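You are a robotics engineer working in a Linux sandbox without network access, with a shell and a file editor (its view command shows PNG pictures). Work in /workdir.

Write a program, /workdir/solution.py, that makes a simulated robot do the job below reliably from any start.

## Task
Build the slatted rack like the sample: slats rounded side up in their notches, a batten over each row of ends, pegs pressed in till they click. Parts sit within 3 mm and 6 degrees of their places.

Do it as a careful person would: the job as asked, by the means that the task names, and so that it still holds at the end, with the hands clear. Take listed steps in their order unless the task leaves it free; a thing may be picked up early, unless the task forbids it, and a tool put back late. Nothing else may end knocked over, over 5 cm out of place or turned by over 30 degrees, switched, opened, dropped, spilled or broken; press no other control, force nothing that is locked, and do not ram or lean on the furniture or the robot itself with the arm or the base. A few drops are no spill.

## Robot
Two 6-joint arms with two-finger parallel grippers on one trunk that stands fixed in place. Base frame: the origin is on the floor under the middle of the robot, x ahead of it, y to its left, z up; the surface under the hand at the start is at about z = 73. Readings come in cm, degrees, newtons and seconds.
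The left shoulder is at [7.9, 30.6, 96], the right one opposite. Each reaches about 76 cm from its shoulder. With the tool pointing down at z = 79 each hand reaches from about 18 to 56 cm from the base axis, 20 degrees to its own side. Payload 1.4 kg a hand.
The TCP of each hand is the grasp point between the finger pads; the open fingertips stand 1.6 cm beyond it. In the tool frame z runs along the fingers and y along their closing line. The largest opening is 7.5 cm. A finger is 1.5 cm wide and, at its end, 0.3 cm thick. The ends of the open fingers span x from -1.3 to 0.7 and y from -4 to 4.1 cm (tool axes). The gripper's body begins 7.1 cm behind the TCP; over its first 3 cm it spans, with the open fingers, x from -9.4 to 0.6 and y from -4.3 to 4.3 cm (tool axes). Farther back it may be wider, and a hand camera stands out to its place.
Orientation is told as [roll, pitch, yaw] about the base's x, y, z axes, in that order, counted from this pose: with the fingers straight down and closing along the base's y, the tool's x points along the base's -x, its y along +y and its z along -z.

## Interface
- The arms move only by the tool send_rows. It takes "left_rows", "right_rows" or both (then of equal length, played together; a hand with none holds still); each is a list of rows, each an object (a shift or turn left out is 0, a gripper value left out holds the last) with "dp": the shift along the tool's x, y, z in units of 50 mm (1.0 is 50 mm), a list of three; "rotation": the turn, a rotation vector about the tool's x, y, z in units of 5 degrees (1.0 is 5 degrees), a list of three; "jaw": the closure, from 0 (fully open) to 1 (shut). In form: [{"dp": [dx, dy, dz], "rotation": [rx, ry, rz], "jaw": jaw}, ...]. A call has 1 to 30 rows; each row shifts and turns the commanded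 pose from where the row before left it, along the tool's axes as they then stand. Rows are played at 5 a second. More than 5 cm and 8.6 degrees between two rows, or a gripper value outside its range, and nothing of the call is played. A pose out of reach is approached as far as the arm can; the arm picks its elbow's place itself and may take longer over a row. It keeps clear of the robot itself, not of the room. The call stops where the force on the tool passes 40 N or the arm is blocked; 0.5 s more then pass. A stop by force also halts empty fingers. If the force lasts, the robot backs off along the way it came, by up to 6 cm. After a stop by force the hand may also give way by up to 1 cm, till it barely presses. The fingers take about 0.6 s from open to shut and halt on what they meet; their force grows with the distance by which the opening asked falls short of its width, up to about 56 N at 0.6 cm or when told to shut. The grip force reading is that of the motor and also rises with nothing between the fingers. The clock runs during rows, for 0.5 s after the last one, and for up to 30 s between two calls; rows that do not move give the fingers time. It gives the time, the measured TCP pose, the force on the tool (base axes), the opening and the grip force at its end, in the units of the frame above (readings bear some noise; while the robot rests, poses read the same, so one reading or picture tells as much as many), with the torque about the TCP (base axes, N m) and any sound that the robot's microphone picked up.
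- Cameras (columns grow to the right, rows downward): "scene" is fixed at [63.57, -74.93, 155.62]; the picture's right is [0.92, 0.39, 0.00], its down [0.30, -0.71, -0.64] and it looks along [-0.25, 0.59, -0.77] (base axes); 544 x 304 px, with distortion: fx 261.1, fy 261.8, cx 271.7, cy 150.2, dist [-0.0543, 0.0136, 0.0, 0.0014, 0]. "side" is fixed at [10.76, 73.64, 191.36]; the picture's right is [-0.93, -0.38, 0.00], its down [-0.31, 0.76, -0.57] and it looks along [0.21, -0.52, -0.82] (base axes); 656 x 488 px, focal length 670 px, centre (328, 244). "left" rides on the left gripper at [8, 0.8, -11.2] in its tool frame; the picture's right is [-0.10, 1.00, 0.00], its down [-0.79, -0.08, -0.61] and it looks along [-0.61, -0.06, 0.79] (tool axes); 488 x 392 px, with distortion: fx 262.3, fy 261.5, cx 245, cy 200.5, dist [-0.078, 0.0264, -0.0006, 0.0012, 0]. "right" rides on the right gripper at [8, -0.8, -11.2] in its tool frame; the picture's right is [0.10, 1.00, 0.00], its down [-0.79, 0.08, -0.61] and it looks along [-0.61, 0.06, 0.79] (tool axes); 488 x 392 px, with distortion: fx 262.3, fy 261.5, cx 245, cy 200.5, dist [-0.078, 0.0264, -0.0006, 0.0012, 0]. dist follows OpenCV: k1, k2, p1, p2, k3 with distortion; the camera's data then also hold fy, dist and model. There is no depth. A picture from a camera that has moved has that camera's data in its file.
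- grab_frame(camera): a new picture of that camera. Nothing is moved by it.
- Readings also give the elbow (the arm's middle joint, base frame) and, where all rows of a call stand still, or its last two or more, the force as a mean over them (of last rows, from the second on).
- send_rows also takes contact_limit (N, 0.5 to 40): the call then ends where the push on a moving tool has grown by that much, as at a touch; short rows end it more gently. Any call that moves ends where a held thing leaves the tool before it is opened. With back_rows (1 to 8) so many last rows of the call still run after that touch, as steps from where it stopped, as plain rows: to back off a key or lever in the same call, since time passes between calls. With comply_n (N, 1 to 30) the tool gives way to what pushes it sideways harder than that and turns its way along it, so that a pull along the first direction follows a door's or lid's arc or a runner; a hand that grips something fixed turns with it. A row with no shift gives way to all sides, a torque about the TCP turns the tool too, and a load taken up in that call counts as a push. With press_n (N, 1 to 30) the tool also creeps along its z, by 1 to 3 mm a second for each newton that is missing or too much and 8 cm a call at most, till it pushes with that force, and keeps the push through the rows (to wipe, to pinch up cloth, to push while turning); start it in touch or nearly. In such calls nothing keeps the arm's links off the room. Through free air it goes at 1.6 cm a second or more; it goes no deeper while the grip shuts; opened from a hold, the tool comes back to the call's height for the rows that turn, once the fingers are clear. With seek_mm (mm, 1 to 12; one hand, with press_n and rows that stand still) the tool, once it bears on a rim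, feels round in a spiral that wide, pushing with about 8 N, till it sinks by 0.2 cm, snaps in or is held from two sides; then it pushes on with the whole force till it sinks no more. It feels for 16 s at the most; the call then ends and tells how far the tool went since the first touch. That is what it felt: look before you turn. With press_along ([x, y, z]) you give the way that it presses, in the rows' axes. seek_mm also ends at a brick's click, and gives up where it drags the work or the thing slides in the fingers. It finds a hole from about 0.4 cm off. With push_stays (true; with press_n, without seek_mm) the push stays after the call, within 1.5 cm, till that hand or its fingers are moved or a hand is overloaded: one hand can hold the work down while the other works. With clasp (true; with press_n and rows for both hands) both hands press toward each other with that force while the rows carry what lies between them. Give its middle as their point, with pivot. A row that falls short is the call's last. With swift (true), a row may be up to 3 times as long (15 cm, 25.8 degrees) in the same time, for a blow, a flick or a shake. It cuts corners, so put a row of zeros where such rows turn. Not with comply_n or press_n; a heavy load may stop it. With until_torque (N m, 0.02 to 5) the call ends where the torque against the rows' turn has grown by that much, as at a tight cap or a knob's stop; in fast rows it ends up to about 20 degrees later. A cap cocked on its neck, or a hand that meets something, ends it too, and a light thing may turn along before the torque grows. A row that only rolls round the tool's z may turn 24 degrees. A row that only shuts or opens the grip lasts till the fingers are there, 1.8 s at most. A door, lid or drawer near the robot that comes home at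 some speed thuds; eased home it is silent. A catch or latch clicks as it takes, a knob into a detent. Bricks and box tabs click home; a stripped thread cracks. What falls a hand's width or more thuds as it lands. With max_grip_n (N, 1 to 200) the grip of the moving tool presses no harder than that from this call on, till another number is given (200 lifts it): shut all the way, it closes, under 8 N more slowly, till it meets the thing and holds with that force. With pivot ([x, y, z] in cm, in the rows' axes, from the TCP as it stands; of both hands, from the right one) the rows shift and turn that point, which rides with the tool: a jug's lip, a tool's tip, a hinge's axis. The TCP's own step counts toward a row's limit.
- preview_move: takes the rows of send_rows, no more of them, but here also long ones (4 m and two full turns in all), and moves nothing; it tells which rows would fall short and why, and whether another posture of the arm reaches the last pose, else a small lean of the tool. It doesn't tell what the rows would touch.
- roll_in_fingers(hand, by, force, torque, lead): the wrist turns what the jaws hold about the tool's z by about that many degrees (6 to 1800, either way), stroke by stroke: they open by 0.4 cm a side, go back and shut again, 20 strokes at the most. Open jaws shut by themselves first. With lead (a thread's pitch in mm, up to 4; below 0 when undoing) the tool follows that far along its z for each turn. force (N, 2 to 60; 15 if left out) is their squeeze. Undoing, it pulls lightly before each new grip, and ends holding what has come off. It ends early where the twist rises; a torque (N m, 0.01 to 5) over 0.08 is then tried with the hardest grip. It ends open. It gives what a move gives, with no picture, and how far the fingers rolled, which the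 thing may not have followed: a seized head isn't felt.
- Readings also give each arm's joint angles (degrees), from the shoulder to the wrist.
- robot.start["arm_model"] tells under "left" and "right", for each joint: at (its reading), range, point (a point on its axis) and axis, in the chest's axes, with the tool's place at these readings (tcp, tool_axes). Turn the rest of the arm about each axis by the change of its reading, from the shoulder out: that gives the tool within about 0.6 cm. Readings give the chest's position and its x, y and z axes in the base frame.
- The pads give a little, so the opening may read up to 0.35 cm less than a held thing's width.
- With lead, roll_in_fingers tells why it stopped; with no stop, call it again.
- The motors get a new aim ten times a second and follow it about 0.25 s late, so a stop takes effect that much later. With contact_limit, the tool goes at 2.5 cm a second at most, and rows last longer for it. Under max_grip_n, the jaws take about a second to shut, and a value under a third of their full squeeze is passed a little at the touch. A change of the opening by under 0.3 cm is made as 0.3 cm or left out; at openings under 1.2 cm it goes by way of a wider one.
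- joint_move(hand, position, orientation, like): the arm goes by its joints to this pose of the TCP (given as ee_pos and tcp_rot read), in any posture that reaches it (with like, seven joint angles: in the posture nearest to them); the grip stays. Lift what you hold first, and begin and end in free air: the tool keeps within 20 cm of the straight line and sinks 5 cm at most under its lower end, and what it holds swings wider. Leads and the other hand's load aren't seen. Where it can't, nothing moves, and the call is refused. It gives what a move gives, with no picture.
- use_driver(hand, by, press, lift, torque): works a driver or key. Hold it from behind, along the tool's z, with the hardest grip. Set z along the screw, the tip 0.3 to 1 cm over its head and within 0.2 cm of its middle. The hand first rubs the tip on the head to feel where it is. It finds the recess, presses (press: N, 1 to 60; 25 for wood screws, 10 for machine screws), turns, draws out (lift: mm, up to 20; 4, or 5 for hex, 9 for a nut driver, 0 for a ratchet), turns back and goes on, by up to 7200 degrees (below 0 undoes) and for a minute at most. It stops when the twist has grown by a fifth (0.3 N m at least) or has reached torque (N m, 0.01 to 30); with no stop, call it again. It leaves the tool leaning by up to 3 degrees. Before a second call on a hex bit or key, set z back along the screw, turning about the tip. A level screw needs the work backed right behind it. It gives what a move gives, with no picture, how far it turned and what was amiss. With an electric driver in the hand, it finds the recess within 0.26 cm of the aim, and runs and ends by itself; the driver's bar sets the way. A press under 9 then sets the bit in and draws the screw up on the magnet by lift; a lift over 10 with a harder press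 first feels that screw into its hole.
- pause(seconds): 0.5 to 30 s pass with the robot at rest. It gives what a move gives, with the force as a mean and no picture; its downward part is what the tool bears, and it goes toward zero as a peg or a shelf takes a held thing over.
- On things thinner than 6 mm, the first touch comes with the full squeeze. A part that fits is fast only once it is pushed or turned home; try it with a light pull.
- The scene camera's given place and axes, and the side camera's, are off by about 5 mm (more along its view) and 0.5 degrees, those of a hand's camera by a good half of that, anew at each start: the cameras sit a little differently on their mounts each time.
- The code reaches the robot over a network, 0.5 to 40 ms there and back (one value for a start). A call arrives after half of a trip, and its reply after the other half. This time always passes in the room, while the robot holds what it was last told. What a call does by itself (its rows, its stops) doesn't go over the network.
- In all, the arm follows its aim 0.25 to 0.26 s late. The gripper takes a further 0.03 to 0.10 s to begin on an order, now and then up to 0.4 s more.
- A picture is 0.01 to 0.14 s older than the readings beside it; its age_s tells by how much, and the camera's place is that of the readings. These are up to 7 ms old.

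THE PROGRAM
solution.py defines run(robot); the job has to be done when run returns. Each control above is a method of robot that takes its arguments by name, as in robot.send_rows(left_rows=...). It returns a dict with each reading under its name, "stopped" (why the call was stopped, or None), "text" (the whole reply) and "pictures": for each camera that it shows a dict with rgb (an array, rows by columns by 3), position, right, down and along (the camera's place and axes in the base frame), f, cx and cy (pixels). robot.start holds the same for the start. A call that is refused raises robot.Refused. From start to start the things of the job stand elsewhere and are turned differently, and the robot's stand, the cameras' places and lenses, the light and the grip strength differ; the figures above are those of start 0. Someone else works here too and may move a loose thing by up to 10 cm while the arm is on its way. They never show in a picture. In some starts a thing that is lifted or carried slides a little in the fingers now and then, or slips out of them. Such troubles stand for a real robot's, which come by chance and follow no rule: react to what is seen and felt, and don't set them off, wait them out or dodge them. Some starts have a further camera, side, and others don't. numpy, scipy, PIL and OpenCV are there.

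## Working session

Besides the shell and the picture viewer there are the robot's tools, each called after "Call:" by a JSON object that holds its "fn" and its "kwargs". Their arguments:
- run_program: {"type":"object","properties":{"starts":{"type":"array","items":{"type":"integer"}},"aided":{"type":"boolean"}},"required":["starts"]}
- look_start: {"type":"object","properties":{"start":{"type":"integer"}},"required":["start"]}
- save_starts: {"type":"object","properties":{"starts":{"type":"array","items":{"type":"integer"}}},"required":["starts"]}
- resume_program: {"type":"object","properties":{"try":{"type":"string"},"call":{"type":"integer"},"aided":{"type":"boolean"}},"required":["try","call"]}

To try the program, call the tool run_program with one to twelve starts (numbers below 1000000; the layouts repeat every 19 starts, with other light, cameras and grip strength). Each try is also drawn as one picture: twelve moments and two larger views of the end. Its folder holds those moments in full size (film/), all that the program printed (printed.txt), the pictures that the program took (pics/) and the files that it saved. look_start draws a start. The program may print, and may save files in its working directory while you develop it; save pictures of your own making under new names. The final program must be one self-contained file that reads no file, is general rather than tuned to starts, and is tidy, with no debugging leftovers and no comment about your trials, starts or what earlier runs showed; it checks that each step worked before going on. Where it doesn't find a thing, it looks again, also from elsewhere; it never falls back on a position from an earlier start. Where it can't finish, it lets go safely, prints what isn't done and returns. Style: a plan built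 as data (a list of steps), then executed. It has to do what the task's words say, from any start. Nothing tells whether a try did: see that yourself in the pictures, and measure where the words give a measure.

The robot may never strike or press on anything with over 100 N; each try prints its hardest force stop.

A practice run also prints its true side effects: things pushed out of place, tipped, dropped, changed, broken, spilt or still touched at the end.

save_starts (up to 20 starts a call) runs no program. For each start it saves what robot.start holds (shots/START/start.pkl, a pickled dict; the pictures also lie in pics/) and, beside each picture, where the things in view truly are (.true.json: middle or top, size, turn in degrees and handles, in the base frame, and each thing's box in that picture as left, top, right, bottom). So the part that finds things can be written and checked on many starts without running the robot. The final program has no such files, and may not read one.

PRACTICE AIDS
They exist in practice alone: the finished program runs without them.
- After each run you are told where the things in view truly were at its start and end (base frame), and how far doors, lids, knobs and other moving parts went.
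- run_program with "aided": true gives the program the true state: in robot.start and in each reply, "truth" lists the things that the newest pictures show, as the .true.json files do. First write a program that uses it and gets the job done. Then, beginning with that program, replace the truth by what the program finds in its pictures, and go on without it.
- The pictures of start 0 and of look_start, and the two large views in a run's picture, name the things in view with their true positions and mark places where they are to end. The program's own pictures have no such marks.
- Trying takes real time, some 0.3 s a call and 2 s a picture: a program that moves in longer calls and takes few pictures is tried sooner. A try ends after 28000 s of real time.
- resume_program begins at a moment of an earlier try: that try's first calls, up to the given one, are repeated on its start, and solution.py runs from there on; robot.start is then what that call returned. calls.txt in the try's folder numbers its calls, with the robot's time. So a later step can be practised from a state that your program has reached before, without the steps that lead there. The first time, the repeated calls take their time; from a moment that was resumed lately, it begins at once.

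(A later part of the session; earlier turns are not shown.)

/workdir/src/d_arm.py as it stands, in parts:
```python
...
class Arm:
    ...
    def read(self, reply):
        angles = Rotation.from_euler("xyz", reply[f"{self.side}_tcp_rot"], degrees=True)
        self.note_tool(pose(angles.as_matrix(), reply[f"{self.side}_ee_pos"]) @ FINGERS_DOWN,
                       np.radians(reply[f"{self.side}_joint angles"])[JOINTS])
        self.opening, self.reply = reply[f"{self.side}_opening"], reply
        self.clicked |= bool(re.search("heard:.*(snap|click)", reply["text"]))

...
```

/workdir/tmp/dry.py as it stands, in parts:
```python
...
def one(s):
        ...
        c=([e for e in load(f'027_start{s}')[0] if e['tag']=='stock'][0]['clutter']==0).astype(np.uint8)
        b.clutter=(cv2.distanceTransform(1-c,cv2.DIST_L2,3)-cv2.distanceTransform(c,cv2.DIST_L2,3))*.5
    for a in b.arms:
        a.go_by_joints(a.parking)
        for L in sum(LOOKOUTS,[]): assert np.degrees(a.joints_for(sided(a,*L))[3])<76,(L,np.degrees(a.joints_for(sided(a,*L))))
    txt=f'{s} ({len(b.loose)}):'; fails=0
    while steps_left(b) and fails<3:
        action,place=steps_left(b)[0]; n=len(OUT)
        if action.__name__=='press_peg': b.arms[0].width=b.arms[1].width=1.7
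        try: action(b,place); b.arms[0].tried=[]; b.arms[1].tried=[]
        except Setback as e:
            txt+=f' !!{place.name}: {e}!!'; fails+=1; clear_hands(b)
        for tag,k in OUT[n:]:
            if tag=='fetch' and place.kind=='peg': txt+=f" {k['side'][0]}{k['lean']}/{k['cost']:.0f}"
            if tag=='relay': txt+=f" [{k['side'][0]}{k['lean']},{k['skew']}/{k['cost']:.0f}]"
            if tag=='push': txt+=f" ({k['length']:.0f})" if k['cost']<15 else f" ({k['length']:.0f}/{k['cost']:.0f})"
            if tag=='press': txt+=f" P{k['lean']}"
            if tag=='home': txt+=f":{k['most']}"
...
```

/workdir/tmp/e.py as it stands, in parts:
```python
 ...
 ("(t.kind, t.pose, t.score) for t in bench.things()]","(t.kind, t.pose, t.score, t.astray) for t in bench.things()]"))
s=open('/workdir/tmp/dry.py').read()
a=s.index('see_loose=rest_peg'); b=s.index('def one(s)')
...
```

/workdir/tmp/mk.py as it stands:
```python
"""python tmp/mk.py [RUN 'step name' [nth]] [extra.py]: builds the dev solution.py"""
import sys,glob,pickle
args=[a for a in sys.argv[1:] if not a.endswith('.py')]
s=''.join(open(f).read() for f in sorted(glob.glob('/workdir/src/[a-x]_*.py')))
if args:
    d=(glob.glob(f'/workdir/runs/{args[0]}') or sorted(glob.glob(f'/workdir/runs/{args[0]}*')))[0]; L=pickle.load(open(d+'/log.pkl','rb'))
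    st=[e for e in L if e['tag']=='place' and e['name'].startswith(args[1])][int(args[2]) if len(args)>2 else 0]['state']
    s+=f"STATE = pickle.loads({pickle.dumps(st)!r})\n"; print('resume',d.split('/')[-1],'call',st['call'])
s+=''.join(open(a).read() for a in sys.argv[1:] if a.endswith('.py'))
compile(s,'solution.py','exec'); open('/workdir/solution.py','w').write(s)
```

```bash
cd /workdir && python - <<'E'
s=open('/workdir/tmp/dry.py').read()
s=s.replace("        try: action(b,place);","        if action.__name__=='press_peg': b.arms[0].width=b.arms[1].width=1.7\n        try: action(b,place);")
open('/workdir/tmp/dry.py','w').write(s)
E
time OMP_NUM_THREADS=1 python tmp/dry.py 2>&1 | tail -22 | cut -c1-170
```

```text
0 (15): (3) (2) (0) r-30/1:22 P10:32 r-30/5:11 P10:32 (3) r30/5:28 [r-10,0/3] r-39/1:17 P16:25 13s
1 (15): (9) (2) (2) (2) (2) r30/5:32 [r30,0/2] l-39/5:32 (11) r30/5:28 [r30,0/6] l-39/1:26 (10) 15s
2 (15): (4) (2) (2) r-30/1:32 r-39/5:17 P10:32 r30/10:27 [r38,0/7] l-39/1:25 14s
3 (15): (5) (2) (2) (1) r30/7:32 [r-10,0/2] r-39/5:17 P10:32 (5) r30/16:28 [r25,0/8] l-30/2:11 P16:25 (4) 16s
4 (15): (8) (2) (2) (2) (1) r30/5:31 [r10,0/2] r-39/5:25 (11) r30/5:28 r-30/21:11 P16:25 (10) 14s
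5 (15): (8) (2) (2) (2) (1) r30/5:32 [r-10,0/2] r-39/5:18 P10:31 (7) [r-10,0/2] r-39/3:27 r-30/12:11 P16:25 (6) 17s
6 (15): (8) (2) (2) (2) (1) [r-10,0/2] r-39/7:30 [r-10,0/2] r-39/5:18 P10:29 (9) [r10,0/3] r-30/3:12 P10:26 [r30,0/2] l-39/1:26 (8) 20s
7 (15): [l42,25/8] (4) (2) (2) r30/5:32 r-39/5:17 P10:32 (4) r30/5:26 [r-10,0/3] r-30/2:11 P10:26 (3) 14s
8 (15): (1) (1) r30/5:32 [r-10,0/4] r-30/5:11 P10:27 (3) [r10,0/2] r-39/3:28 [r-10,0/7] r-39/1:17 P16:25 16s
9 (15): (5) (2) (2) (1) r30/5:32 [r-10,0/2] r-39/5:17 P10:32 (6) [r-10,0/3] r-30/4:25 [r25,0/12] r-30/2:11 P16:25 (5) 16s
10 (15): r30/5:32 [r-10,0/3] r-30/6:11 P10:32 [r-10,0/3] l-30/3:11 P16:25 [r10,0/10] l-30/1:17 P10:27 16s
11 (15): (8) (2) (2) (2) (1) r30/7:32 [r10,0/2] l-39/5:32 (8) [r-10,0/2] r-39/1:26 [r25,0/20] l30/5:27 (6) 20s
12 (15): [l42,25/22] (9) (2) (2) (2) (2) r30/7:32 l30/7:29 (8) r30/7:26 [r-10,0/2] r-30/1:11 P16:25 (7) 15s
13 (15): (8) (2) (2) (2) (1) r-30/4:32 r-30/5:11 P10:29 (9) r30/5:28 r-39/3:19 P16:25 (8) 13s
14 (15): (4) (2) (2) r-39/1:31 r-30/5:11 P10:32 (4) r30/6:26 l30/5:28 11s
15 (15): (8) (2) (2) (2) (1) r-39/3:32 r30/8:24 P10:29 (10) r30/7:30 [r-10,0/2] r-39/1:16 P16:25 (9) 15s
16 (15): (1) (1) r-39/3:32 r-39/3:25 r-30/3:26 [r-10,0/3] r-30/2:11 P22:25 13s
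17 (15): r-39/7:32 [r-10,0/7] l-39/5:32 [r10,0/8] l-39/3:17 P16:25 [r10,0/10] l-39/1:31 16s
18 (15): (4) (2) (2) r-39/1:32 r-30/1:11 P10:32 (5) r-39/1:27 [l30,0/3] l-30/2:12 P16:25 (4) 13s
real	2m26.830s
user	4m43.191s
sys	0m3.769s
```

```bash
cd /workdir && wc -l src/*.py && cat src/a_base.py src/g_plan.py
```

```text
    74 src/a_base.py
   143 src/b_shapes.py
   323 src/c_vision.py
   277 src/d_arm.py
   435 src/e_bench.py
   749 src/f_steps.py
   109 src/g_plan.py
    61 src/x_dev.py
  2171 total
"""Builds the slatted rack: nine slats, two battens, four pegs.

Lengths are in cm. A pose is a 4 x 4 matrix. The hand cameras find every part by fitting
its drawing to the edges in a picture, and steer it to its place relative to the frame.
"""
import itertools
import re

import cv2
import numpy as np
from scipy.optimize import least_squares
from scipy.spatial import ConvexHull
from scipy.spatial.transform import Rotation

norm = np.linalg.norm


class Setback(Exception):
    """A step did not work out; it may be tried again."""


# ---------------------------------------------------------------- poses

def pose(rotation=np.eye(3), position=(0, 0, 0)):
    matrix = np.eye(4)
    matrix[:3, :3], matrix[:3, 3] = rotation, position
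    return matrix


def shift(x=0.0, y=0.0, z=0.0):
    return pose(position=(x, y, z))


def twist(vector):
    """The pose for a shift (first three numbers) and a rotation vector (last three)."""
    return pose(cv2.Rodrigues(np.array(vector[3:], float))[0], vector[:3])


def turn(axis, degrees):
    return twist(np.radians(degrees) * np.eye(6)[3 + "xyz".index(axis)])


def untwist(matrix):
    return np.r_[matrix[:3, 3], Rotation.from_matrix(matrix[:3, :3]).as_rotvec()]


def inverse(matrix):
    return pose(matrix[:3, :3].T, -matrix[:3, :3].T @ matrix[:3, 3])


def apply(matrix, points):
    return np.asarray(points, float) @ matrix[:3, :3].T + matrix[:3, 3]


def squared_up(rotation):
    left, _, right = np.linalg.svd(rotation)
    return left @ right


def heading(matrix):
    return np.degrees(np.arctan2(matrix[1, 0], matrix[0, 0]))


def blend(start, end, share):
    return start @ twist(untwist(inverse(start) @ end) * share)


FINGERS_DOWN = pose(np.diag([-1.0, 1.0, -1.0]))


def hand_pose(position, yaw=0.0, lean=0.0, roll=0.0):
    """A tool pose; with a positive lean the fingers point ahead and the camera sinks."""
    return shift(*position) @ turn("z", yaw) @ turn("y", -lean) @ turn("x", roll) @ FINGERS_DOWN


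# ---------------------------------------------------------------- the plan

def is_stuck(bench, arm):
    """Whether a held peg is in one of the frame's holes."""
    tip = abs(tip_of(bench, arm))
    return norm(tip[:2] - (HOLE_X, HOLE_Y)) < 1.5 and tip[2] < FRAME_TOP - 0.45


def clear_hands(bench):
    """Lays down whatever is held and parks both arms."""
    for arm in bench.arms:
        if arm.load and arm.opening < 0.5:
            open_up(arm)
        if arm.load and arm.load.kind == "peg" and is_stuck(bench, arm):
            leave_peg(bench, arm)
        if arm.aim is None or arm.tool[2, 3] < bench.table + 9:
            arm.back_off(bench.table + 12)
        if arm.load:
            lay_aside(bench, arm)
    for arm in bench.arms:
        if bench.site is None:
            arm.go_by_joints(arm.parking)
        else:
            travel(bench, arm, arm.parking)


def is_tidy(bench, _):
    return not any(thing.astray for thing in bench.loose)


def is_in(bench, place):
    return place in bench.built


def is_laid(bench, place):
    """Whether a batten is over its holes, or pinned by a peg at each of them."""
    pegs = [peg for peg in PEG_PLACES if place in peg.rests_on]
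    return is_over_holes(bench, place) or all(peg in bench.built for peg in pegs)


def has_clicked(bench, place):
    return place in bench.clicked


def is_near(bench, _):
    return excess_reach(bench) < 0


def is_back(bench, _):
    return drawn_by(bench) < LEEWAY


def peg_steps(places):
    return [step for place in places
            for step in ((set_peg, place, is_in), (press_peg, place, has_clicked))]


# Each step is an action, the place that it works on, and the test of whether it is done.
PLAN = ([(put_right, RACK, is_tidy)]
        + [(seat_slat, place, is_in) for place in SLAT_PLACES]
        + [(lay_batten, place, is_laid) for place in BATTEN_PLACES]
        + peg_steps(PEG_PLACES[2:])
        + [(draw_rack_near, RACK, is_near)]
        + peg_steps(PEG_PLACES[:2])
        + [(push_rack_back, RACK, is_back)])
PATIENCE = 7                         # rounds that may pass without getting further


def steps_left(bench):
    if bench.outline is None:
        return [step[:2] for step in PLAN]
    return [(action, place) for action, place, is_done in PLAN if not is_done(bench, place)]


def work_round(bench):
    """Takes stock and does the steps that are left; tells whether there were none."""
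    clear_hands(bench)
    take_stock(bench)
    for count in range(2 * len(PLAN)):
        if not steps_left(bench):
            return count == 0
        action, place = steps_left(bench)[0]
        action(bench, place)
        bench.level_frame()
        for arm in bench.arms:
            arm.tried = []
    return False


def run(robot):
    """Works through the plan till a fresh look finds every step done."""
    bench, most, idle_rounds = Bench(robot), 0, 0
    while idle_rounds < PATIENCE:
        try:
            if work_round(bench):
                break
        except (Setback, robot.Refused) as setback:
            print("Setback:", setback)
        done = len(bench.built) + len(bench.clicked)
        most, idle_rounds = max(most, done), 0 if done > most else idle_rounds + 1
    for _ in range(3):
        try:
            clear_hands(bench)
            break
        except (Setback, robot.Refused) as setback:
            print("Setback:", setback)
    undone = [f"{action.__name__} ({place.name})" for action, place in steps_left(bench)]
    print("Not done: " + ", ".join(undone) if undone else "The rack is built.")
```

```bash
cd /workdir && cat src/f_steps.py
```

```text
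# ---------------------------------------------------------------- taking and putting down

HOVER, SPARE = 4.5, 1.3
SLIDES = 0, -0.7, 0.7, -1.4, 1.4, -2.1, 2.1, -2.8, 2.8
TIPS, FINGER_ENDS = np.array([(0, 0, 1.6), (3, 0, 1.6), (0, 3, 1.6)]), box((-1.1, 0.6), [0], [1.6])
WRIST_AND_TIPS, TRUNK_X = np.vstack([TIPS, (0, 0, -15)]), 18


class Grip:
    """A way to take a lying thing: where along it, and how the hand is turned and leant.

    The fingertips go to a height above the thing's origin. A grip that is askew turns the thing.
    """

    def __init__(self, width, along, yaw, lean, height, cost, skew=0):
        self.width, self.pad, self.yaw, self.lean = width, np.array([along, 0, 0]), yaw, lean
        self.height, self.cost, self.skew = height, cost, skew
        self.opening = width + SPARE + abs(skew) / 16

    def tool(self, thing):
        tool = hand_pose((0, 0, 0), heading(thing.pose) + self.yaw + self.skew, self.lean)
        lowest, pad = apply(tool, ONE_FINGER.corners)[:, 2].min(), apply(thing.pose, self.pad)
        tool[:3, 3] = pad - apply(tool, (-0.2, 0, 0.9))
        tool[2, 3] = pad[2] + self.height - lowest
        return tool

    def load(self, thing, tool=None):
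        """The thing in tool axes, once the closing fingers have squared and centred it."""
        pad = apply(thing.pose, self.pad)
        turned_thing = shift(*pad) @ turn("z", self.skew) @ shift(*-pad) @ thing.pose
        held = inverse(self.tool(thing) if tool is None else tool) @ turned_thing
        held[1, :3] = held[1, :3].round()
        rotation = squared_up(held[:3, :3])
        return Thing(thing.kind, pose(rotation, (held[0, 3], -rotation[1] @ self.pad, held[2, 3])))


def slat_grips(width, ends):
    """Grips near the end that points to the camera, so that the slat stays in view."""
    return [Grip(width, sign * along, yaw, lean, 0.1, cost + abs(lean - 22) ** 2 / 60 + abs(skew) / 2, skew)
            for sign, yaw in ((-1, 0), (1, 180)) for along, cost, skew in ends
            for lean in (12, 22, 32, 42, 50)]


SLAT_KINDS = ("green slat", "pale slat")
GRIPS = {kind: slat_grips(WIDTH[kind], ((4, 0, 0), (5, 1, 0), (7.5, 5, 0))) for kind in SLAT_KINDS}
GRIPS["batten"] = [Grip(WIDTH["batten"], along, yaw, lean, 0.2, abs(lean - 20) / 10)
                   for along, yaw in ((-10.5, 0), (10.5, 180)) for lean in (10, 20, 30, 40)]
GRIPS["peg"] = [Grip(WIDTH["peg"], -0.45, yaw, lean, -0.85, cost)
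                for yaw, lean, cost in ((180, -39, 0), (180, -30, 1), (180, -10, 3), (180, 10, 5),
                                        (0, -30, 5), (0, -10, 3), (0, 10, 3), (0, 30, 5))]
# Grips that serve only to lay a thing elsewhere.
ROUGH_GRIPS = {kind: slat_grips(WIDTH[kind], ((0, 0, 0), (7.5, 5, 25), (7.5, 5, -25)))
               for kind in SLAT_KINDS}
ROUGH_GRIPS["batten"] = [Grip(WIDTH["batten"], along, yaw, lean, 0.2, 5)
                         for along in (-5, 0, 5) for yaw in (0, 180) for lean in (0, 20, 40)]
ROUGH_GRIPS["peg"] = [Grip(WIDTH["peg"], -0.45, 180, 30, -0.85, 5)] + [
    Grip(PEG_HEAD + PEG_TIP, (PEG_TIP - PEG_HEAD) / 2, yaw, lean, -0.7, 18)
    for yaw in (90, 270) for lean in (-10, 10, 25, 38)]


def above(where, height=HOVER):
    return shift(z=height) @ where


def cheapest(options):
    """The option with the least cost (its first entry), or None if none is possible."""
    return min((o for o in options if o and o[0] < np.inf), key=lambda o: o[0], default=None)


def strain(arm, room, tool, opening):
    """How awkward a pose is for an arm, the more so if it failed there; infinite if impossible."""
    q = arm.joints_for(tool)
    if q is None:
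        return np.inf
    body, fingers = apply(tool, HAND_BODY), apply(tool, finger_points(opening))
    body_gap = min(room.solid_gap(body), body[:, 2].min() - room.table)
    finger_gap = room.solid_gap(fingers)
    if body_gap < 0.4 or finger_gap < 0.05 or (hovering := arm.joints_for(above(tool))) is None:
        return np.inf
    cramp = max(0, 9 - min(arm.slack(q), arm.slack(hovering) + 2)) ** 2 / 5
    tightness = 3 * max(0, 1 - body_gap) + 8 * max(0, 0.4 - finger_gap)
    clutter = 8 * np.clip(0.4 - room.clutter_gap(np.vstack([body, fingers])), 0, 2.5)
    apart = [norm(apply(tool - old, WRIST_AND_TIPS), axis=1).max() for old in arm.tried]
    failures = 6 * np.exp(-(np.array(apart) / 3) ** 2).sum()
    return cramp + tightness + clutter + failures + 2 * max(0, TRUNK_X - body[:, 0].min())


def takes(room, thing, ways):
    """Those of the ways (cost, arm, grip) in which a thing can be taken, with their whole cost."""
    for cost, arm, grip in ways:
        cost += strain(arm, room, grip.tool(thing), grip.opening)
        if cost < np.inf:
            yield cost, arm, grip


def see_loose(bench, arm, thing, slip):
    """Looks at a loose thing and notes where it lies; gives the sight and what it shows."""
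    sight, others = arm.look(), bench.things([thing])
    poses = [thing.pose @ shift(slide) for slide in ((0, 1.2, -1.2) if slip > 0.3 else [0])]
    poses += [bench.lying(thing.kind, *thing.centre[:2], heading(thing.pose)).pose] * thing.astray
    kinds = [thing.kind] + ["edgewise slat"] * (thing.kind == "green slat")
    doubt, reach = lying_doubt(thing, slip), 20 if slip > 0.3 else 7
    seen = best_of((fit([sight], Thing(kind, where), others, doubt, reach)
                    for kind in kinds for where in poses), 0.7)
    if seen.score < (0.2 if thing.kind == "peg" else 0.35):
        bench.mirages.append(thing)
        raise Setback(f"the {thing.kind} is not where it was")
    thing.pose = seen.pose
    return sight, seen


def slat_roll(looks):
    """By how many degrees a slat is rolled off its flat side: only its rounded one has rings."""
    right, middle, left = np.max([ring_marks(*look) for look in looks], axis=0)
    note("rings", marks=np.array([right, middle, left]))
    if middle > 0.09:
        return 0
    return 180 if max(left, right) < 0.09 else 90 if right > left else -90


def look_from_aside(bench, arm, peg, grip):
    """A sight of a peg from across its axis, if the arm gets there."""
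    def vantage(yaw, lean):
        return hand_pose(peg.centre + (0, 0, 5.5), heading(peg.pose) + yaw, lean)

    room, grip_yaw = Room(bench), np.radians(grip.yaw)
    best = cheapest((strain(arm, room, vantage(yaw, lean), grip.opening) + abs(lean - 25) / 8
                     + 6 * abs(np.cos(np.radians(yaw))) - np.cos(np.radians(yaw) - grip_yaw), yaw, lean)
                    for yaw in (50, 70, 90, 110, 130, -50, -70, -90, -110, -130) for lean in (10, 25))
    if best:
        travel(bench, arm, vantage(*best[1:]), grip.opening)
        return [arm.look()]
    return []


def tilt_of(peg):
    return -np.degrees(np.arcsin(peg.pose[2, 0]))


def peg_rest(bench, peg, asides):
    """The tilt at which a peg rests, on its head alone or on its tip too, as seen from aside."""
    guesses = (Thing("peg", peg.pose @ turn("y", rest - tilt_of(peg))) for rest in PEG_RESTS)
    fits = [fit(asides, guess, bench.things([peg]), (0.4, 0.4, 0.4, 0.7, 6, 0.7), 10)
            for guess in guesses if asides]
    seen = best_of([Thing("peg", peg.pose, 0.3), *fits])
    note("rest", top=tilt_of(peg), aside=[(round(tilt_of(f), 1), round(f.score, 2)) for f in fits], at=peg.centre)
    return min(PEG_RESTS, key=lambda rest: abs(rest - tilt_of(seen)))


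def rest_peg(peg, tilt, sight, floor):
    """Corrects what one sight tells badly, a peg's tilt and distance, by how it rests on a floor."""
    height = floor - apply(turn("y", tilt), peg.shape.corners)[:, 2].min()
    ray = peg.centre - sight.pose[:3, 3]
    lifted = shift(*ray / ray[2] * (height - peg.centre[2])) @ peg.pose
    peg.pose = lifted @ turn("y", tilt - tilt_of(peg))


def pick(bench, arm, thing, grip):
    """Takes a loose thing. A slat that is found off its flat side is rolled over instead."""
    is_peg = thing.kind == "peg"
    arm.tried.append(grip.tool(thing))
    asides = look_from_aside(bench, arm, thing, grip) if is_peg else []
    travel(bench, arm, above(grip.tool(thing)), grip.opening)
    looks = [see_loose(bench, arm, thing, 0.7)]
    arm.move([above(grip.tool(thing), 2.4)], EASY)
    looks.append(see_loose(bench, arm, thing, 0.3))
    roll = slat_roll(looks) if thing.kind in SLAT_KINDS else 0
    arm.settle(above(grip.tool(thing), 0.5), TIPS, 0.2)
    arm.move([above(grip.tool(thing), -0.7 if is_peg else -0.4 * thing.astray)], touching=True)
    if is_peg and not thing.astray:
        floor = apply(arm.tool, FINGER_ENDS)[:, 2].min()
        rest_peg(thing, peg_rest(bench, thing, asides), looks[1][0], floor)
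    arm.grip(0)
    if not -0.5 < arm.opening - (SLAT_TOP if abs(roll) == 90 else grip.width) < 0.2:
        arm.grip(grip.opening)
        raise Setback(f"the fingers missed the {thing.kind}")
    bench.loose.remove(thing)
    arm.load, arm.origin = grip.load(thing, arm.tool), arm.tool
    arm.move([above(arm.tool, 1), above(arm.tool)], 0.3, touching=thing.astray)
    if roll:
        roll_over(bench, arm, roll)
        raise Setback(f"a {thing.kind} lay off its flat side")
    see_load(bench, arm, arm.look(), settled=False)


def see_load(bench, arm, sight, settled=True):
    """Notes how the load lies in the fingers, seeking along it if it seems to have slid.

    Tells whether it was seen, as far as it should be in view.
    """
    def slid_by(length):
        guess = Thing(held.kind, held.pose @ shift(length))
        slid = fit([sight], guess, others, (0.3, 0.1, 0.05, 0.5, 0.15, 0.5), 10)
        slid.score *= 0.75 if length else 1
        return slid

    held, others = Thing(arm.load.kind, sight.tool @ arm.load.pose), bench.things()
    seen = fit([sight], held, others, (0.1, 0.03, 0.1, 0.3, 0.5, 0.1), 4) if settled else held
    if settled and seen.certainty is None:
        return True
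    if seen.score < 0.6:
        slid = best_of(map(slid_by, SLIDES), 0.6)
        seen = slid if slid.score > seen.score + 0.1 else seen
    if held.kind == "peg":
        camera = sight.pose[:3, 3]
        ray = seen.centre - camera
        seen.pose[:3, 3] = camera + ray * norm(held.centre - camera) / norm(ray)
    if seen.score > 0.2:
        arm.load.pose = inverse(sight.tool) @ seen.pose
    return seen.score > 0.2


def open_up(arm, spare=SPARE):
    arm.load = None
    arm.grip(arm.opening + 0.1 + spare)


def lift_off(arm):
    arm.move([above(arm.tool, 1.8), above(arm.tool)], 0.3, touching=True)


def laying(bench, load, spot):
    """The tool's pose when it lays its load down as the thing at a spot lies."""
    tool = spot.pose @ inverse(load.pose)
    points = apply(tool, np.vstack([apply(load.pose, load.shape.corners), FINGER_ENDS]))
    return above(tool, bench.table - points[:, 2].min())


def put_down(bench, arm, tool):
    """Lays the load on the table, and lets go of it even if it meets the table early."""
    travel(bench, arm, above(tool))
    try:
        arm.move([above(tool, 0.6)], 0.3, touching=True)
        arm.move([above(tool, -0.1)], touching=True)
        bench.loose.append(Thing(arm.load.kind, arm.tool @ arm.load.pose, 1.0))
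    finally:
        open_up(arm)
    lift_off(arm)


def free_spots(bench, room, kind, near):
    """A thing of this kind laid in turn at each free spot of the table, the nearest first."""
    spots = floor_grid(WORK_AREA, 4, 1).reshape(-1, 3)
    spots = spots[(spots @ bench.outline.T).max(1) < -3, :2]
    spots = spots[norm(spots - near[:2], axis=1).argsort()]
    for (x, y), yaw in itertools.product(spots, range(0, 360, 30)):
        thing = bench.lying(kind, x, y, yaw)
        points = apply(thing.pose, thing.shape.points[::4])
        on_table = (np.c_[points[:, :2], np.ones(len(points))] @ bench.outline.T).max() < 0
        if on_table and not bench.is_in_frame(thing.centre):
            if min(room.solid_gap(points), room.clutter_gap(points)) > 2:
                yield thing


def lay_aside(bench, arm):
    """Puts what an arm holds on the nearest free spot of the table, or else back where it lay."""
    room = Room(bench)
    spots = free_spots(bench, room, arm.load.kind, arm.tool[:3, 3])
    tools = (laying(bench, arm.load, spot) for spot in spots)
    easy = (tool for tool in tools if strain(arm, room, tool, arm.opening + SPARE) < 5)
    put_down(bench, arm, next(easy, arm.origin))


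def roll_over(bench, arm, roll):
    """Lets a slat go just over the table, with the hand rolled so that it tips toward its flat side."""
    def tools():
        for spot in free_spots(bench, room, arm.load.kind, arm.tool[:3, 3]):
            for angle in (80, -80) if roll == 180 else [-np.sign(roll) * 55]:
                tool = spot.pose @ turn("x", angle) @ inverse(arm.load.pose)
                tool = above(tool, bench.table - min(apply(tool, held)[:, 2].min(),
                                                     apply(tool, HAND_BODY)[:, 2].min() - 1))
                if max(strain(arm, room, tool @ shift(z=-back), opening) for back in (0, 3)) < 6:
                    yield tool

    room, opening = Room(bench), arm.opening + SPARE
    held = np.vstack([apply(arm.load.pose, arm.load.shape.corners), finger_points(opening)])
    tool = next(tools(), None)
    if tool is None:
        raise Setback(f"there is no room to roll the {arm.load.kind} over")
    travel(bench, arm, above(tool))
    arm.move([above(tool, 0.6)], 0.3, touching=True)
    arm.move([tool], touching=True)
    open_up(arm)
    arm.move([tool @ shift(z=-3)], 0.3, touching=True)
    lift_off(arm)


def any_ways(bench, room, thing):
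    """The ways (cost, arm, grip) to take a thing only to lay it elsewhere, the cheapest first."""
    ways = [(grip.cost / 3, arm, grip) for arm in bench.arms
            for grip in GRIPS[thing.kind] + ROUGH_GRIPS[thing.kind]]
    return sorted(takes(room, thing, ways), key=lambda way: way[0])


def put_right(bench, _):
    """Takes the topmost of the parts that are astray and lays it on the table."""
    thing = max((thing for thing in bench.loose if thing.astray), key=lambda t: t.centre[2])
    for _, arm, grip in any_ways(bench, Room(bench, [thing]), thing):
        note("stray", kind=thing.kind, at=thing.centre, yaw=grip.yaw, lean=grip.lean)
        pick(bench, arm, thing, grip)
        return lay_aside(bench, arm)
    bench.mirages.append(thing)
    raise Setback(f"a {thing.kind} lies where the fingers cannot take it")


def handier_spot(bench, thing, wanted):
    """The cheapest way (cost, arm, grip, thing, spot) to lay a thing where a wanted way takes it.

    If there is none, it is the way to bring the thing between the two arms.
    """
    room = Room(bench, [thing])
    ways = any_ways(bench, room, thing)[:6]
    front, options = apply(bench.frame.pose, (-FRAME_HALF[0] - 5, 0, 0)), []
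    for spot in itertools.islice(free_spots(bench, room, thing.kind, front), 600 * bool(ways)):
        then = cheapest(takes(room, spot, wanted))
        if then or not options:
            first = cheapest((cost + strain(arm, room, laying(bench, grip.load(thing), spot), grip.opening),
< truncated lines 318-420 >
...g_at(bench, arm, above(start, 1.5)))
    for _ in range(5):
        steer(bench, arm, start, SLAT_ENDS, (0.35, 0.15, 0.3))
        way = (slat(0.4, 0.5, NOTCH_DEPTH + 0.4), slat(-0.5, 0.5, NOTCH_DEPTH + 0.4),
               slat(-0.5, 0.35, 0), slat(0, 0.15, 0.1))
        arm.move([holding_at(bench, arm, where) for where in way], touching=True)
        miss = apply(watch(bench, arm), SLAT_ENDS) - apply(slat(0, 0, 0), SLAT_ENDS)
        note("peck", miss=miss)
        if miss[:, 2].max() < NOTCH_DEPTH - 0.4:
            break
        arm.move([holding_at(bench, arm, where) for where in (way[0], start)], touching=True)
    else:
        raise Setback("the slat does not go into its notches")
    open_up(arm, 0.5)
    lift_off(arm)
    sight = arm.look()
    see_frame(bench, sight)
    bench.built[place] = place.pose
    if not see_built(bench, [sight], place, *SLAT_CHECK, least=0.5):
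        del bench.built[place]
        raise Setback(f"the {place.name} does not lie in its notches")


# ---------------------------------------------------------------- the battens

BATTEN_HOLES = box((-HOLE_Y, HOLE_Y), [0], [0])
FINGERTIP = Shape(finger_solids(0, FINGER[:2]), (1, 1, 1), gap=0.1)
VANTAGES = [((-7, 0, 16), -15, 3), ((-9, 3, 16), -20, 8), ((-12, 8, 15), -25, 15), ((-16, 10, 13), -25, 25)]
PUSH_Y = 11.6                    # between the two outermost slats


def batten_holes(bench, place):
    """Where the right and the left hole of a batten are, in the frame's axes."""
    holes = apply(bench.built[place], BATTEN_HOLES)
    return holes[holes[:, 1].argsort()]


def move_holes(bench, place, holes):
    """Notes that a batten has been moved so that its holes are about here."""
    along = holes[1] - holes[0]
    yaw = np.degrees(np.arctan2(along[1], along[0]))
    bench.built[place] = shift(*holes.mean(0)[:2], FRAME_TOP) @ turn("z", yaw)


def survey_batten(bench, arm, place, slip, far_off=False):
    """Notes how a batten lies, from where the camera has the whole frame in view."""
    bench.level_frame()
    room, vantages = Room(bench), [bench.frame.pose @ sided(arm, *where) for where in VANTAGES]
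    costs = [rank + strain(arm, room, tool, 0) for rank, tool in enumerate(vantages)]
    travel(bench, arm, vantages[np.argmin(costs)])
    sight = arm.look()
    if far_off:
        bench.frame.pose = best_of([seek_frame(bench, sight, 1), bench.frame]).pose
    for doubt, reach in ((slip, 20 if slip > 0.3 else 7), (0.1, 3)):
        see_frame(bench, sight, place)
        if not see_built(bench, [sight], place, (doubt, doubt, 0.02, 0.1, 0.05, 3 * doubt), reach):
            raise Setback(f"the {place.name} is not where it was")
    note("batten", miss=batten_holes(bench, place) - apply(place.pose, BATTEN_HOLES))


def touching_pose(point, way, yaw, lean):
    """The tool's pose when its shut fingertips, going this way, meet a point of a batten's side."""
    tool = hand_pose((0, 0, 0), yaw, lean)
    tips = apply(tool, FINGERTIP.corners[FINGERTIP.corners[:, 2] > 1])
    tip = tips[tips @ way > (tips @ way).max() - 0.2].mean(0)
    points = apply(tool, FINGERTIP.points) - tip
    overhang = (points[points[:, 2] < BATTEN_TOP / 2] @ way).max()
    return shift(*point - tip - overhang * way) @ tool


def next_push(bench, place):
    """The point, direction and length of the push that a batten needs most, in the frame's axes."""
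    holes = batten_holes(bench, place) + (0, 0, BATTEN_TOP / 2)
    lack = apply(place.pose, BATTEN_HOLES) - holes
    along = (holes[1] - holes[0]) / (2 * HOLE_Y)
    end = abs(lack[:, 0]).argmax()
    if abs(lack[end, 0]) < min(0.5, abs(lack[0, 1])):
        way = along * np.sign(lack[0, 1])
        return holes.mean(0) - BATTEN_HALF * way, way, abs(lack[0, 1])
    way = np.array([along[1], -along[0], 0]) * np.sign(lack[end, 0])
    side = holes[end] - way * WIDTH["batten"] / 2
    point = side + along * (np.sign(side[1]) * PUSH_Y - side[1]) / along[1]
    length = min(abs(lack[end, 0]), abs(lack[1 - end, 0]) + 2.5)
    return point, np.array([np.sign(way[0]), 0, 0]), length * (HOLE_Y + PUSH_Y) / (2 * HOLE_Y)


def shove(bench, place, point, way, length, carried=()):
    """Pushes on a batten's side with shut fingers; gives the arm and how far it got."""
    def stroke(yaw, lean):
        touch = touching_pose(point, way, yaw, lean)
        return [bench.frame.pose @ shift(*way * distance) @ touch for distance in (-0.7, length)]

    def cost(arm, yaw, lean):
        strains = (strain(arm, room, tool, 0) for room, tool in zip(rooms, stroke(yaw, lean)))
        return sum(strains) + (abs(yaw) + lean) / 20

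    rooms = Room(bench, [place]), Room(bench, [place, *carried])
    best = cheapest((cost(*way), *way) for way in
                    itertools.product(bench.arms, range(-30, 31, 15), (8, 20, 30, 40, 50)))
    if not best:
        raise Setback(f"the {place.name} is out of reach")
    _, arm, yaw, lean = best
    note("push", side=arm.side, cost=best[0], yaw=yaw, lean=lean, point=point, way=way, length=length)
    travel(bench, arm, above(stroke(yaw, lean)[0], 2.5), 0)
    see_frame(bench, arm.look())
    start, end = stroke(yaw, lean)
    arm.settle(start, TIPS[:1], 0.15)
    shares = np.linspace(0, 1 - 0.05 / (length + 0.7), 2 + int(length / 3))[1:]
    arm.move([blend(start, end, share) for share in shares], touching=length > 1)
    lack = apply(end - arm.tool, TIPS[0]) @ bench.frame.pose[:3, :3] @ way
    back = blend(end, start, (0.7 + max(lack, 0)) / (length + 0.7))
    arm.move([back, above(back, 2.5)], 0.3)
    return arm, length - lack


def push_batten(bench, place):
    point, way, length = next_push(bench, place)
    arm, length = shove(bench, place, point, way, length)
    holes = batten_holes(bench, place)
    levered = (holes[:, 1] * point[1] > 0) * 2 * HOLE_Y / (HOLE_Y + PUSH_Y)
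    shares = np.ones(2) if abs(way[1]) > 0.5 else levered
    move_holes(bench, place, holes + shares[:, None] * length * way)
    survey_batten(bench, arm, place, 0.5)


def is_over_holes(bench, place, tolerance=1.2):
    """Whether a batten lies so near its place that a peg's tip can draw it there."""
    if place not in bench.built:
        return False
    return abs(batten_holes(bench, place) - apply(place.pose, BATTEN_HOLES)).max() < tolerance


def lay_batten(bench, place):
    """Lays a batten across the frame as near to its place as the hand reaches; pushes it home."""
    arm = bench.arms[0]
    if place not in bench.built:
        shorts = np.arange(0, 13, 1.5) if place.pose[0, 3] > 0 else [0]
        seats = [(short / 2, shift(-short, 0, 0.1) @ place.pose @ turn("z", flip))
                 for short in shorts for flip in (0, 180)]
        arm, seat = fetch(bench, "batten", seats)
        travel(bench, arm, holding_at(bench, arm, above(seat, 2.5)))
        steer(bench, arm, above(seat, 0.4), BATTEN_HOLES, (0.2, 0.2, 0.4))
        arm.move([holding_at(bench, arm, above(seat, -0.2))], touching=True)
        bench.built[place] = above(seat, -0.1)
        open_up(arm)
        lift_off(arm)
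    survey_batten(bench, arm, place, 0.4)
    for pushes in range(20):
        if is_over_holes(bench, place, 0.35 if pushes < 10 else 0.6):
            return
        push_batten(bench, place)
    raise Setback(f"the {place.name} does not come over its holes")


# ---------------------------------------------------------------- the pegs

PEG_POINT, DECK = np.array([(PEG_TIP, 0, 0)]), FRAME_TOP + BATTEN_TOP
HOME = PEG_TIP - PEG_HEAD                       # the depth of a peg's tip once it has clicked
GENTLE, FIRM, GIVE = (2, 5, 9), (12, 15, 18, 21, 24, 27, 30, 33), 0.033         # N, N, cm per N
FEELING = [(0, 0), (0.22, 0), (-0.22, 0), (0, 0.2), (0, -0.2), (0.44, 0), (-0.44, 0), (0, 0),
           (0.22, 0.22), (-0.22, -0.22), (0.22, -0.22), (-0.22, 0.22)]          # ahead, aside
HEAD_GRIPS = [Grip(WIDTH["peg"], 0, yaw, lean, -0.4, abs(lean - 10) / 5 + abs(yaw) / 60)
              for yaw in range(-45, 46, 15) for lean in (4, 10, 16, 22, 28, 35)]


def tip_of(bench, arm):
    """Where the tip of a held peg is, in the frame's axes."""
    return apply(inverse(bench.frame.pose) @ arm.tool @ arm.load.pose, PEG_POINT)[0]


def bear_down(bench, arm, force):
    """Pushes a held peg down; gives how far its tip then is below the top of the battens."""
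    arm.push(apply(arm.load.pose, PEG_POINT)[0], force)
    note("tip", force=force, at=np.r_[abs(tip_of(bench, arm)[:2]) - (HOLE_X, HOLE_Y), tip_of(bench, arm)[2] - DECK])
    return DECK - tip_of(bench, arm)[2] - GIVE * force


def sinks_in(bench, arm):
    """Whether a held peg enters the frame under a gentle push; if not, the push is eased off."""
    depths = [bear_down(bench, arm, force) for force in GENTLE]
    if depths[-1] > np.clip(depths[0], BATTEN_TOP - 0.2, BATTEN_TOP + 0.2) + 0.3:
        return True
    bear_down(bench, arm, 0)
    if depths[-1] < BATTEN_TOP / 2:
        raise Setback("the peg has left the batten's hole")
    return False


def leave_peg(bench, arm):
    """Lets go of a peg that stands in the frame, and notes how deep it is."""
    tip = tip_of(bench, arm)
    place = min(PEG_PLACES, key=lambda place: norm(place.pose[:2, 3] - tip[:2]))
    bench.built[place] = above(place.pose, 0 if arm.clicked else tip[2] - DECK + HOME)
    bench.clicked |= {place} if arm.clicked else set()
    open_up(arm)


def drive_home(bench, arm):
    """Pushes a peg that has entered the frame harder and harder till it clicks, and leaves it."""
    most = arm.strength(arm.q, apply(arm.load.pose, PEG_POINT)[0])
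    for force in np.minimum(FIRM, most):
        bear_down(bench, arm, force)
        if arm.clicked or force == most:
            break
    for share in (0.5, 0):
        bear_down(bench, arm, share * force)
    note("home", clicked=arm.clicked, most=most, force=force)
    leave_peg(bench, arm)
    lift_off(arm)


def set_peg(bench, place):
    """Leads a peg's tip into the batten's hole, feels for the frame's hole and pushes it in."""
    def peg(spot, depth):
        return pose(seat[:3, :3], (*spot, DECK + PEG_TIP - depth))

    def dip(spot, start, end):
        tool = holding_at(bench, arm, peg(spot, start))
        arm.move([tool], touching=True)
        arm.settle(tool, apply(arm.load.pose, PEG_POINT), (0.12, 0.12, 0.3))
        arm.move([above(tool, start - end)], touching=True)

    def finds_hole(error):
        hole = batten_holes(bench, batten)[end, :2]
        travel(bench, arm, holding_at(bench, arm, peg(hole, -2.5)))
        steer(bench, arm, peg(hole + error, -0.6), PEG_POINT, (0.15, 0.15, 0.25))
        dip(hole + error, -0.6, 0.95)
        note("dip", at=tip_of(bench, arm) - (*hole, DECK))
        if tip_of(bench, arm)[2] < DECK - 0.45:
            return True
        arm.move([above(arm.tool, 1), above(arm.tool, 2.5)], touching=True)
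        survey_batten(bench, arm, batten, 0.5)
        return False

    (batten,), socket, end = place.rests_on, place.pose[:2, 3], int(place.pose[1, 3] > 0)
    survey_batten(bench, bench.arms[end], batten, 0.4)
    if not is_over_holes(bench, batten):
        return
    seats = [(0, above(place.pose, 0.25) @ turn("x", angle)) for angle in range(0, 360, 15)]
    arm, seat = fetch(bench, "peg", seats)
    ahead = (seat @ inverse(arm.load.pose))[:2, 2]
    axes = np.array([ahead, (-ahead[1], ahead[0])]) / norm(ahead)
    arm.clicked = False
    error = next(filter(finds_hole, np.outer((0, 0.3, -0.3, 0), axes[0])), None)
    if error is None:
        raise Setback("the peg does not go into the batten's hole")
    holes = batten_holes(bench, batten)
    holes[end, :2] = socket
    move_holes(bench, batten, holes)
    for offset in FEELING @ axes:
        dip(socket + 0.7 * error + offset, 0.7, 1.4)
        if sinks_in(bench, arm):
            return drive_home(bench, arm)
    arm.move([above(arm.tool, 1.5), above(arm.tool, 3)], touching=True)
    raise Setback("the peg does not go into the frame's hole")


def see_peg(bench, arm, place):
    """Looks at a peg in its hole; gives how far its head stands off the batten."""
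    sight = arm.look()
    see_frame(bench, sight)
    see_built(bench, [sight], place, *CHECKS["peg"])
    note("peg", miss=bench.built[place][:3, 3] - place.pose[:3, 3])
    return bench.built[place][2, 3] - place.pose[2, 3]


def press_peg(bench, place):
    """Takes a peg that has not clicked by its head from above, where a hand pushes hardest."""
    def head():
        return Thing("peg", bench.frame.pose @ shift(*bench.built[place][:3, 3]))

    ways = [(grip.cost, arm, grip) for arm in bench.arms for grip in HEAD_GRIPS]
    way = cheapest(takes(Room(bench, [place]), head(), ways))
    if not way:
        raise Setback(f"the {place.name} is out of reach")
    _, arm, grip = way
    note("press", side=arm.side, cost=way[0], yaw=grip.yaw, lean=grip.lean)
    arm.tried.append(grip.tool(head()))
    travel(bench, arm, above(grip.tool(head()), 3), grip.opening)
    see_peg(bench, arm, place)
    arm.move([above(grip.tool(head()), 1.2)], 0.3)
    arm.settle(grip.tool(head()), TIPS[:1], 0.15)
    arm.grip(0)
    if abs(arm.opening - grip.width) > 0.4:
        del bench.built[place]
        arm.grip(grip.opening)
        raise Setback(f"the {place.name} is not in its hole")
    arm.load = Thing("peg", inverse(arm.tool) @ bench.frame.pose @ bench.built[place])
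    arm.clicked = False
    for force in GENTLE:
        bear_down(bench, arm, force)
    drive_home(bench, arm)
    if place not in bench.clicked and see_peg(bench, arm, place) > 0.25:
        raise Setback(f"the {place.name} did not click")
    bench.clicked.add(place)


# ---------------------------------------------------------------- the frame

FIRM_REACH, LEEWAY = 56.0, 4.0       # of a hand that presses hard; of the frame on the table


def excess_reach(bench):
    """How far the pegs that have yet to click stand beyond where a hand presses hard."""
    heads = [apply(bench.frame.pose, p.pose[:3, 3]) for p in PEG_PLACES if p not in bench.clicked]
    reaches = [min(norm((head - arm.chain.points[0])[:2]) for arm in bench.arms) for head in heads]
    return max(reaches, default=0) - FIRM_REACH


def slide_rack(bench, distance):
    """Slides the rack away from the robot, or toward it, by the middle of the pinned near batten."""
    place, way = BATTEN_PLACES[1], np.array([np.sign(distance), 0, 0])
    point = bench.built[place][:3, 3] + (0, 0, BATTEN_TOP / 2) - way * WIDTH["batten"] / 2
    arm, length = shove(bench, place, point, way, abs(distance), [bench.frame, *bench.built])
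    bench.frame.pose = bench.frame.pose @ shift(*way * length)
    survey_batten(bench, arm, place, 0.3, far_off=True)


def drawn_by(bench):
    """How much nearer to the robot than at first the frame stands."""
    return -apply(inverse(bench.site), bench.frame.centre)[0]


def draw_rack_near(bench, _):
    slide_rack(bench, -excess_reach(bench) - 3)


def push_rack_back(bench, _):
    slide_rack(bench, drawn_by(bench) - 1)
```

```bash
cd /workdir && sed -n 316,422p src/f_steps.py; python tmp/mk.py
```

```text
        if then or not options:
            first = cheapest((cost + strain(arm, room, laying(bench, grip.load(thing), spot), grip.opening),
                              arm, grip) for cost, arm, grip in ways)
            options += [(first[0] + (then[0] if then else 100), *first[1:], thing, spot)] if first else []
        if len(options) > 12:
            break
    return cheapest(options)


def best_seat(bench, arm, room, seats, load):
    """The seat (of the pairs of cost and pose) to which an arm best brings a load."""
    held = inverse(load.pose)
    return cheapest((cost + strain(arm, room, bench.frame.pose @ seat @ held, WIDTH[load.kind]), seat)
                    for cost, seat in seats)


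def fetch(bench, kind, seats):
    """Takes a part so that one of the seats is in reach, laying it handier first if that pays."""
    room, model = Room(bench, bench.loose), bench.lying(kind, 0, 0, 0)
    wanted = [(grip.cost + seat[0], arm, grip) for grip in GRIPS[kind] for arm in bench.arms
              if (seat := best_seat(bench, arm, room, seats, grip.load(model)))]
    wanted.sort(key=lambda way: way[0])
    for relays in range(4):
        parts = sorted((t for t in bench.loose if t.kind == kind), key=lambda t: t.centre[1])
        way = cheapest((cost + 2 * rank + 20 * (thing.score < SURE), arm, grip, thing)
                       for rank, thing in enumerate(parts)
                       for cost, arm, grip in takes(Room(bench, [thing]), thing, wanted))
        relay = None
        if wanted and (not way or way[0] > wanted[0][0] + 10 + 10 * relays):
            relay = cheapest(handier_spot(bench, thing, wanted[:5]) for thing in parts[:-3:-1])
        if relay and (not way or relay[0] + 8 < way[0]):
            _, arm, grip, thing, spot = relay
            note("relay", side=arm.side, cost=relay[0], direct=way and way[0], yaw=grip.yaw, lean=grip.lean, skew=grip.skew, at=thing.centre, to=spot.centre, heading=heading(spot.pose))
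            pick(bench, arm, thing, grip)
            put_down(bench, arm, laying(bench, arm.load, spot))
        elif way:
            _, arm, grip, thing = way
            note("fetch", side=arm.side, cost=way[0], least=wanted[0][0], along=grip.pad[0], yaw=grip.yaw, lean=grip.lean, at=thing.centre)
            pick(bench, arm, thing, grip)
            seat = best_seat(bench, arm, Room(bench), seats, arm.load)
            if not seat:
                raise Setback(f"the {kind} lies badly in the fingers")
            arm.tried.append(holding_at(bench, arm, seat[1]))
            return arm, seat[1]
        else:
            break
    raise Setback(f"no {kind} can be brought to its place")


# ---------------------------------------------------------------- working by eye

def see_frame(bench, sight, moved=None):
    """Fits the frame, together with the battens on it unless they have just been moved."""
    def shifted(x, y):
        seen = fit_frame(bench, sight, bench.frame.pose @ shift(x, y),
                         (0.5, 0.5, 0.4, 1.2, 1.2, 1.2), 10, riding)
        seen.score *= 0.75 if x or y else 1
        return seen

    riding = [place for place in BATTEN_PLACES if place is not moved]
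    seen = best_of(itertools.starmap(shifted, ((0, 0), (1, 0), (-1, 0), (0, 1), (0, -1))), 0.42)
    if seen.score < 0.25:
        raise Setback("the frame is not where it was")
    bench.frame.pose = seen.pose


def watch(bench, arm):
    """Looks at the frame and the load together; gives the load's pose in the frame's axes."""
    sight = arm.look()
    see_frame(bench, sight)
    if not see_load(bench, arm, sight):
        raise Setback(f"the {arm.load.kind} is not to be seen in the fingers")
    return inverse(bench.frame.pose) @ sight.tool @ arm.load.pose


def holding_at(bench, arm, where):
    """The tool's pose when its load is at a pose in the frame's axes."""
    return bench.frame.pose @ where @ inverse(arm.load.pose)


def steer(bench, arm, where, points, tolerance):
    """Brings these points of the load to where they belong, by eye."""
    for _ in range(3):
        now = watch(bench, arm)
        note("steer", miss=apply(now, points) - apply(where, points))
        if within(tolerance, now, where, points):
            return
        arm.settle(holding_at(bench, arm, where), apply(arm.load.pose, points), 0.8 * np.array(tolerance))


# ---------------------------------------------------------------- the slats

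SLAT_ENDS, NOTCH_DEPTH = box((-SLAT_HALF, SLAT_HALF), [0], [0]), FRAME_TOP - NOTCH_FLOOR


def seat_slat(bench, place):
    """Dips the near end into its notch, draws it against the wall and lowers the far end."""
    arm, seat = fetch(bench, place.kind, [(0, above(place.pose, 0.4) @ turn("z", flip)) for flip in (0, 180)])

    def slat(ahead, near, far):
        slope = turn("y", np.degrees((near - far) / (2 * SLAT_HALF)))
        return shift(ahead, 0, (near + far) / 2) @ place.pose @ slope @ pose(seat[:3, :3])

    start = slat(0.4, NOTCH_DEPTH + 0.4, NOTCH_DEPTH + 1.5)
    travel(bench, arm, holding_at(bench, arm, above(start, 1.5)))
    for _ in range(5):
        steer(bench, arm, start, SLAT_ENDS, (0.35, 0.15, 0.3))
```

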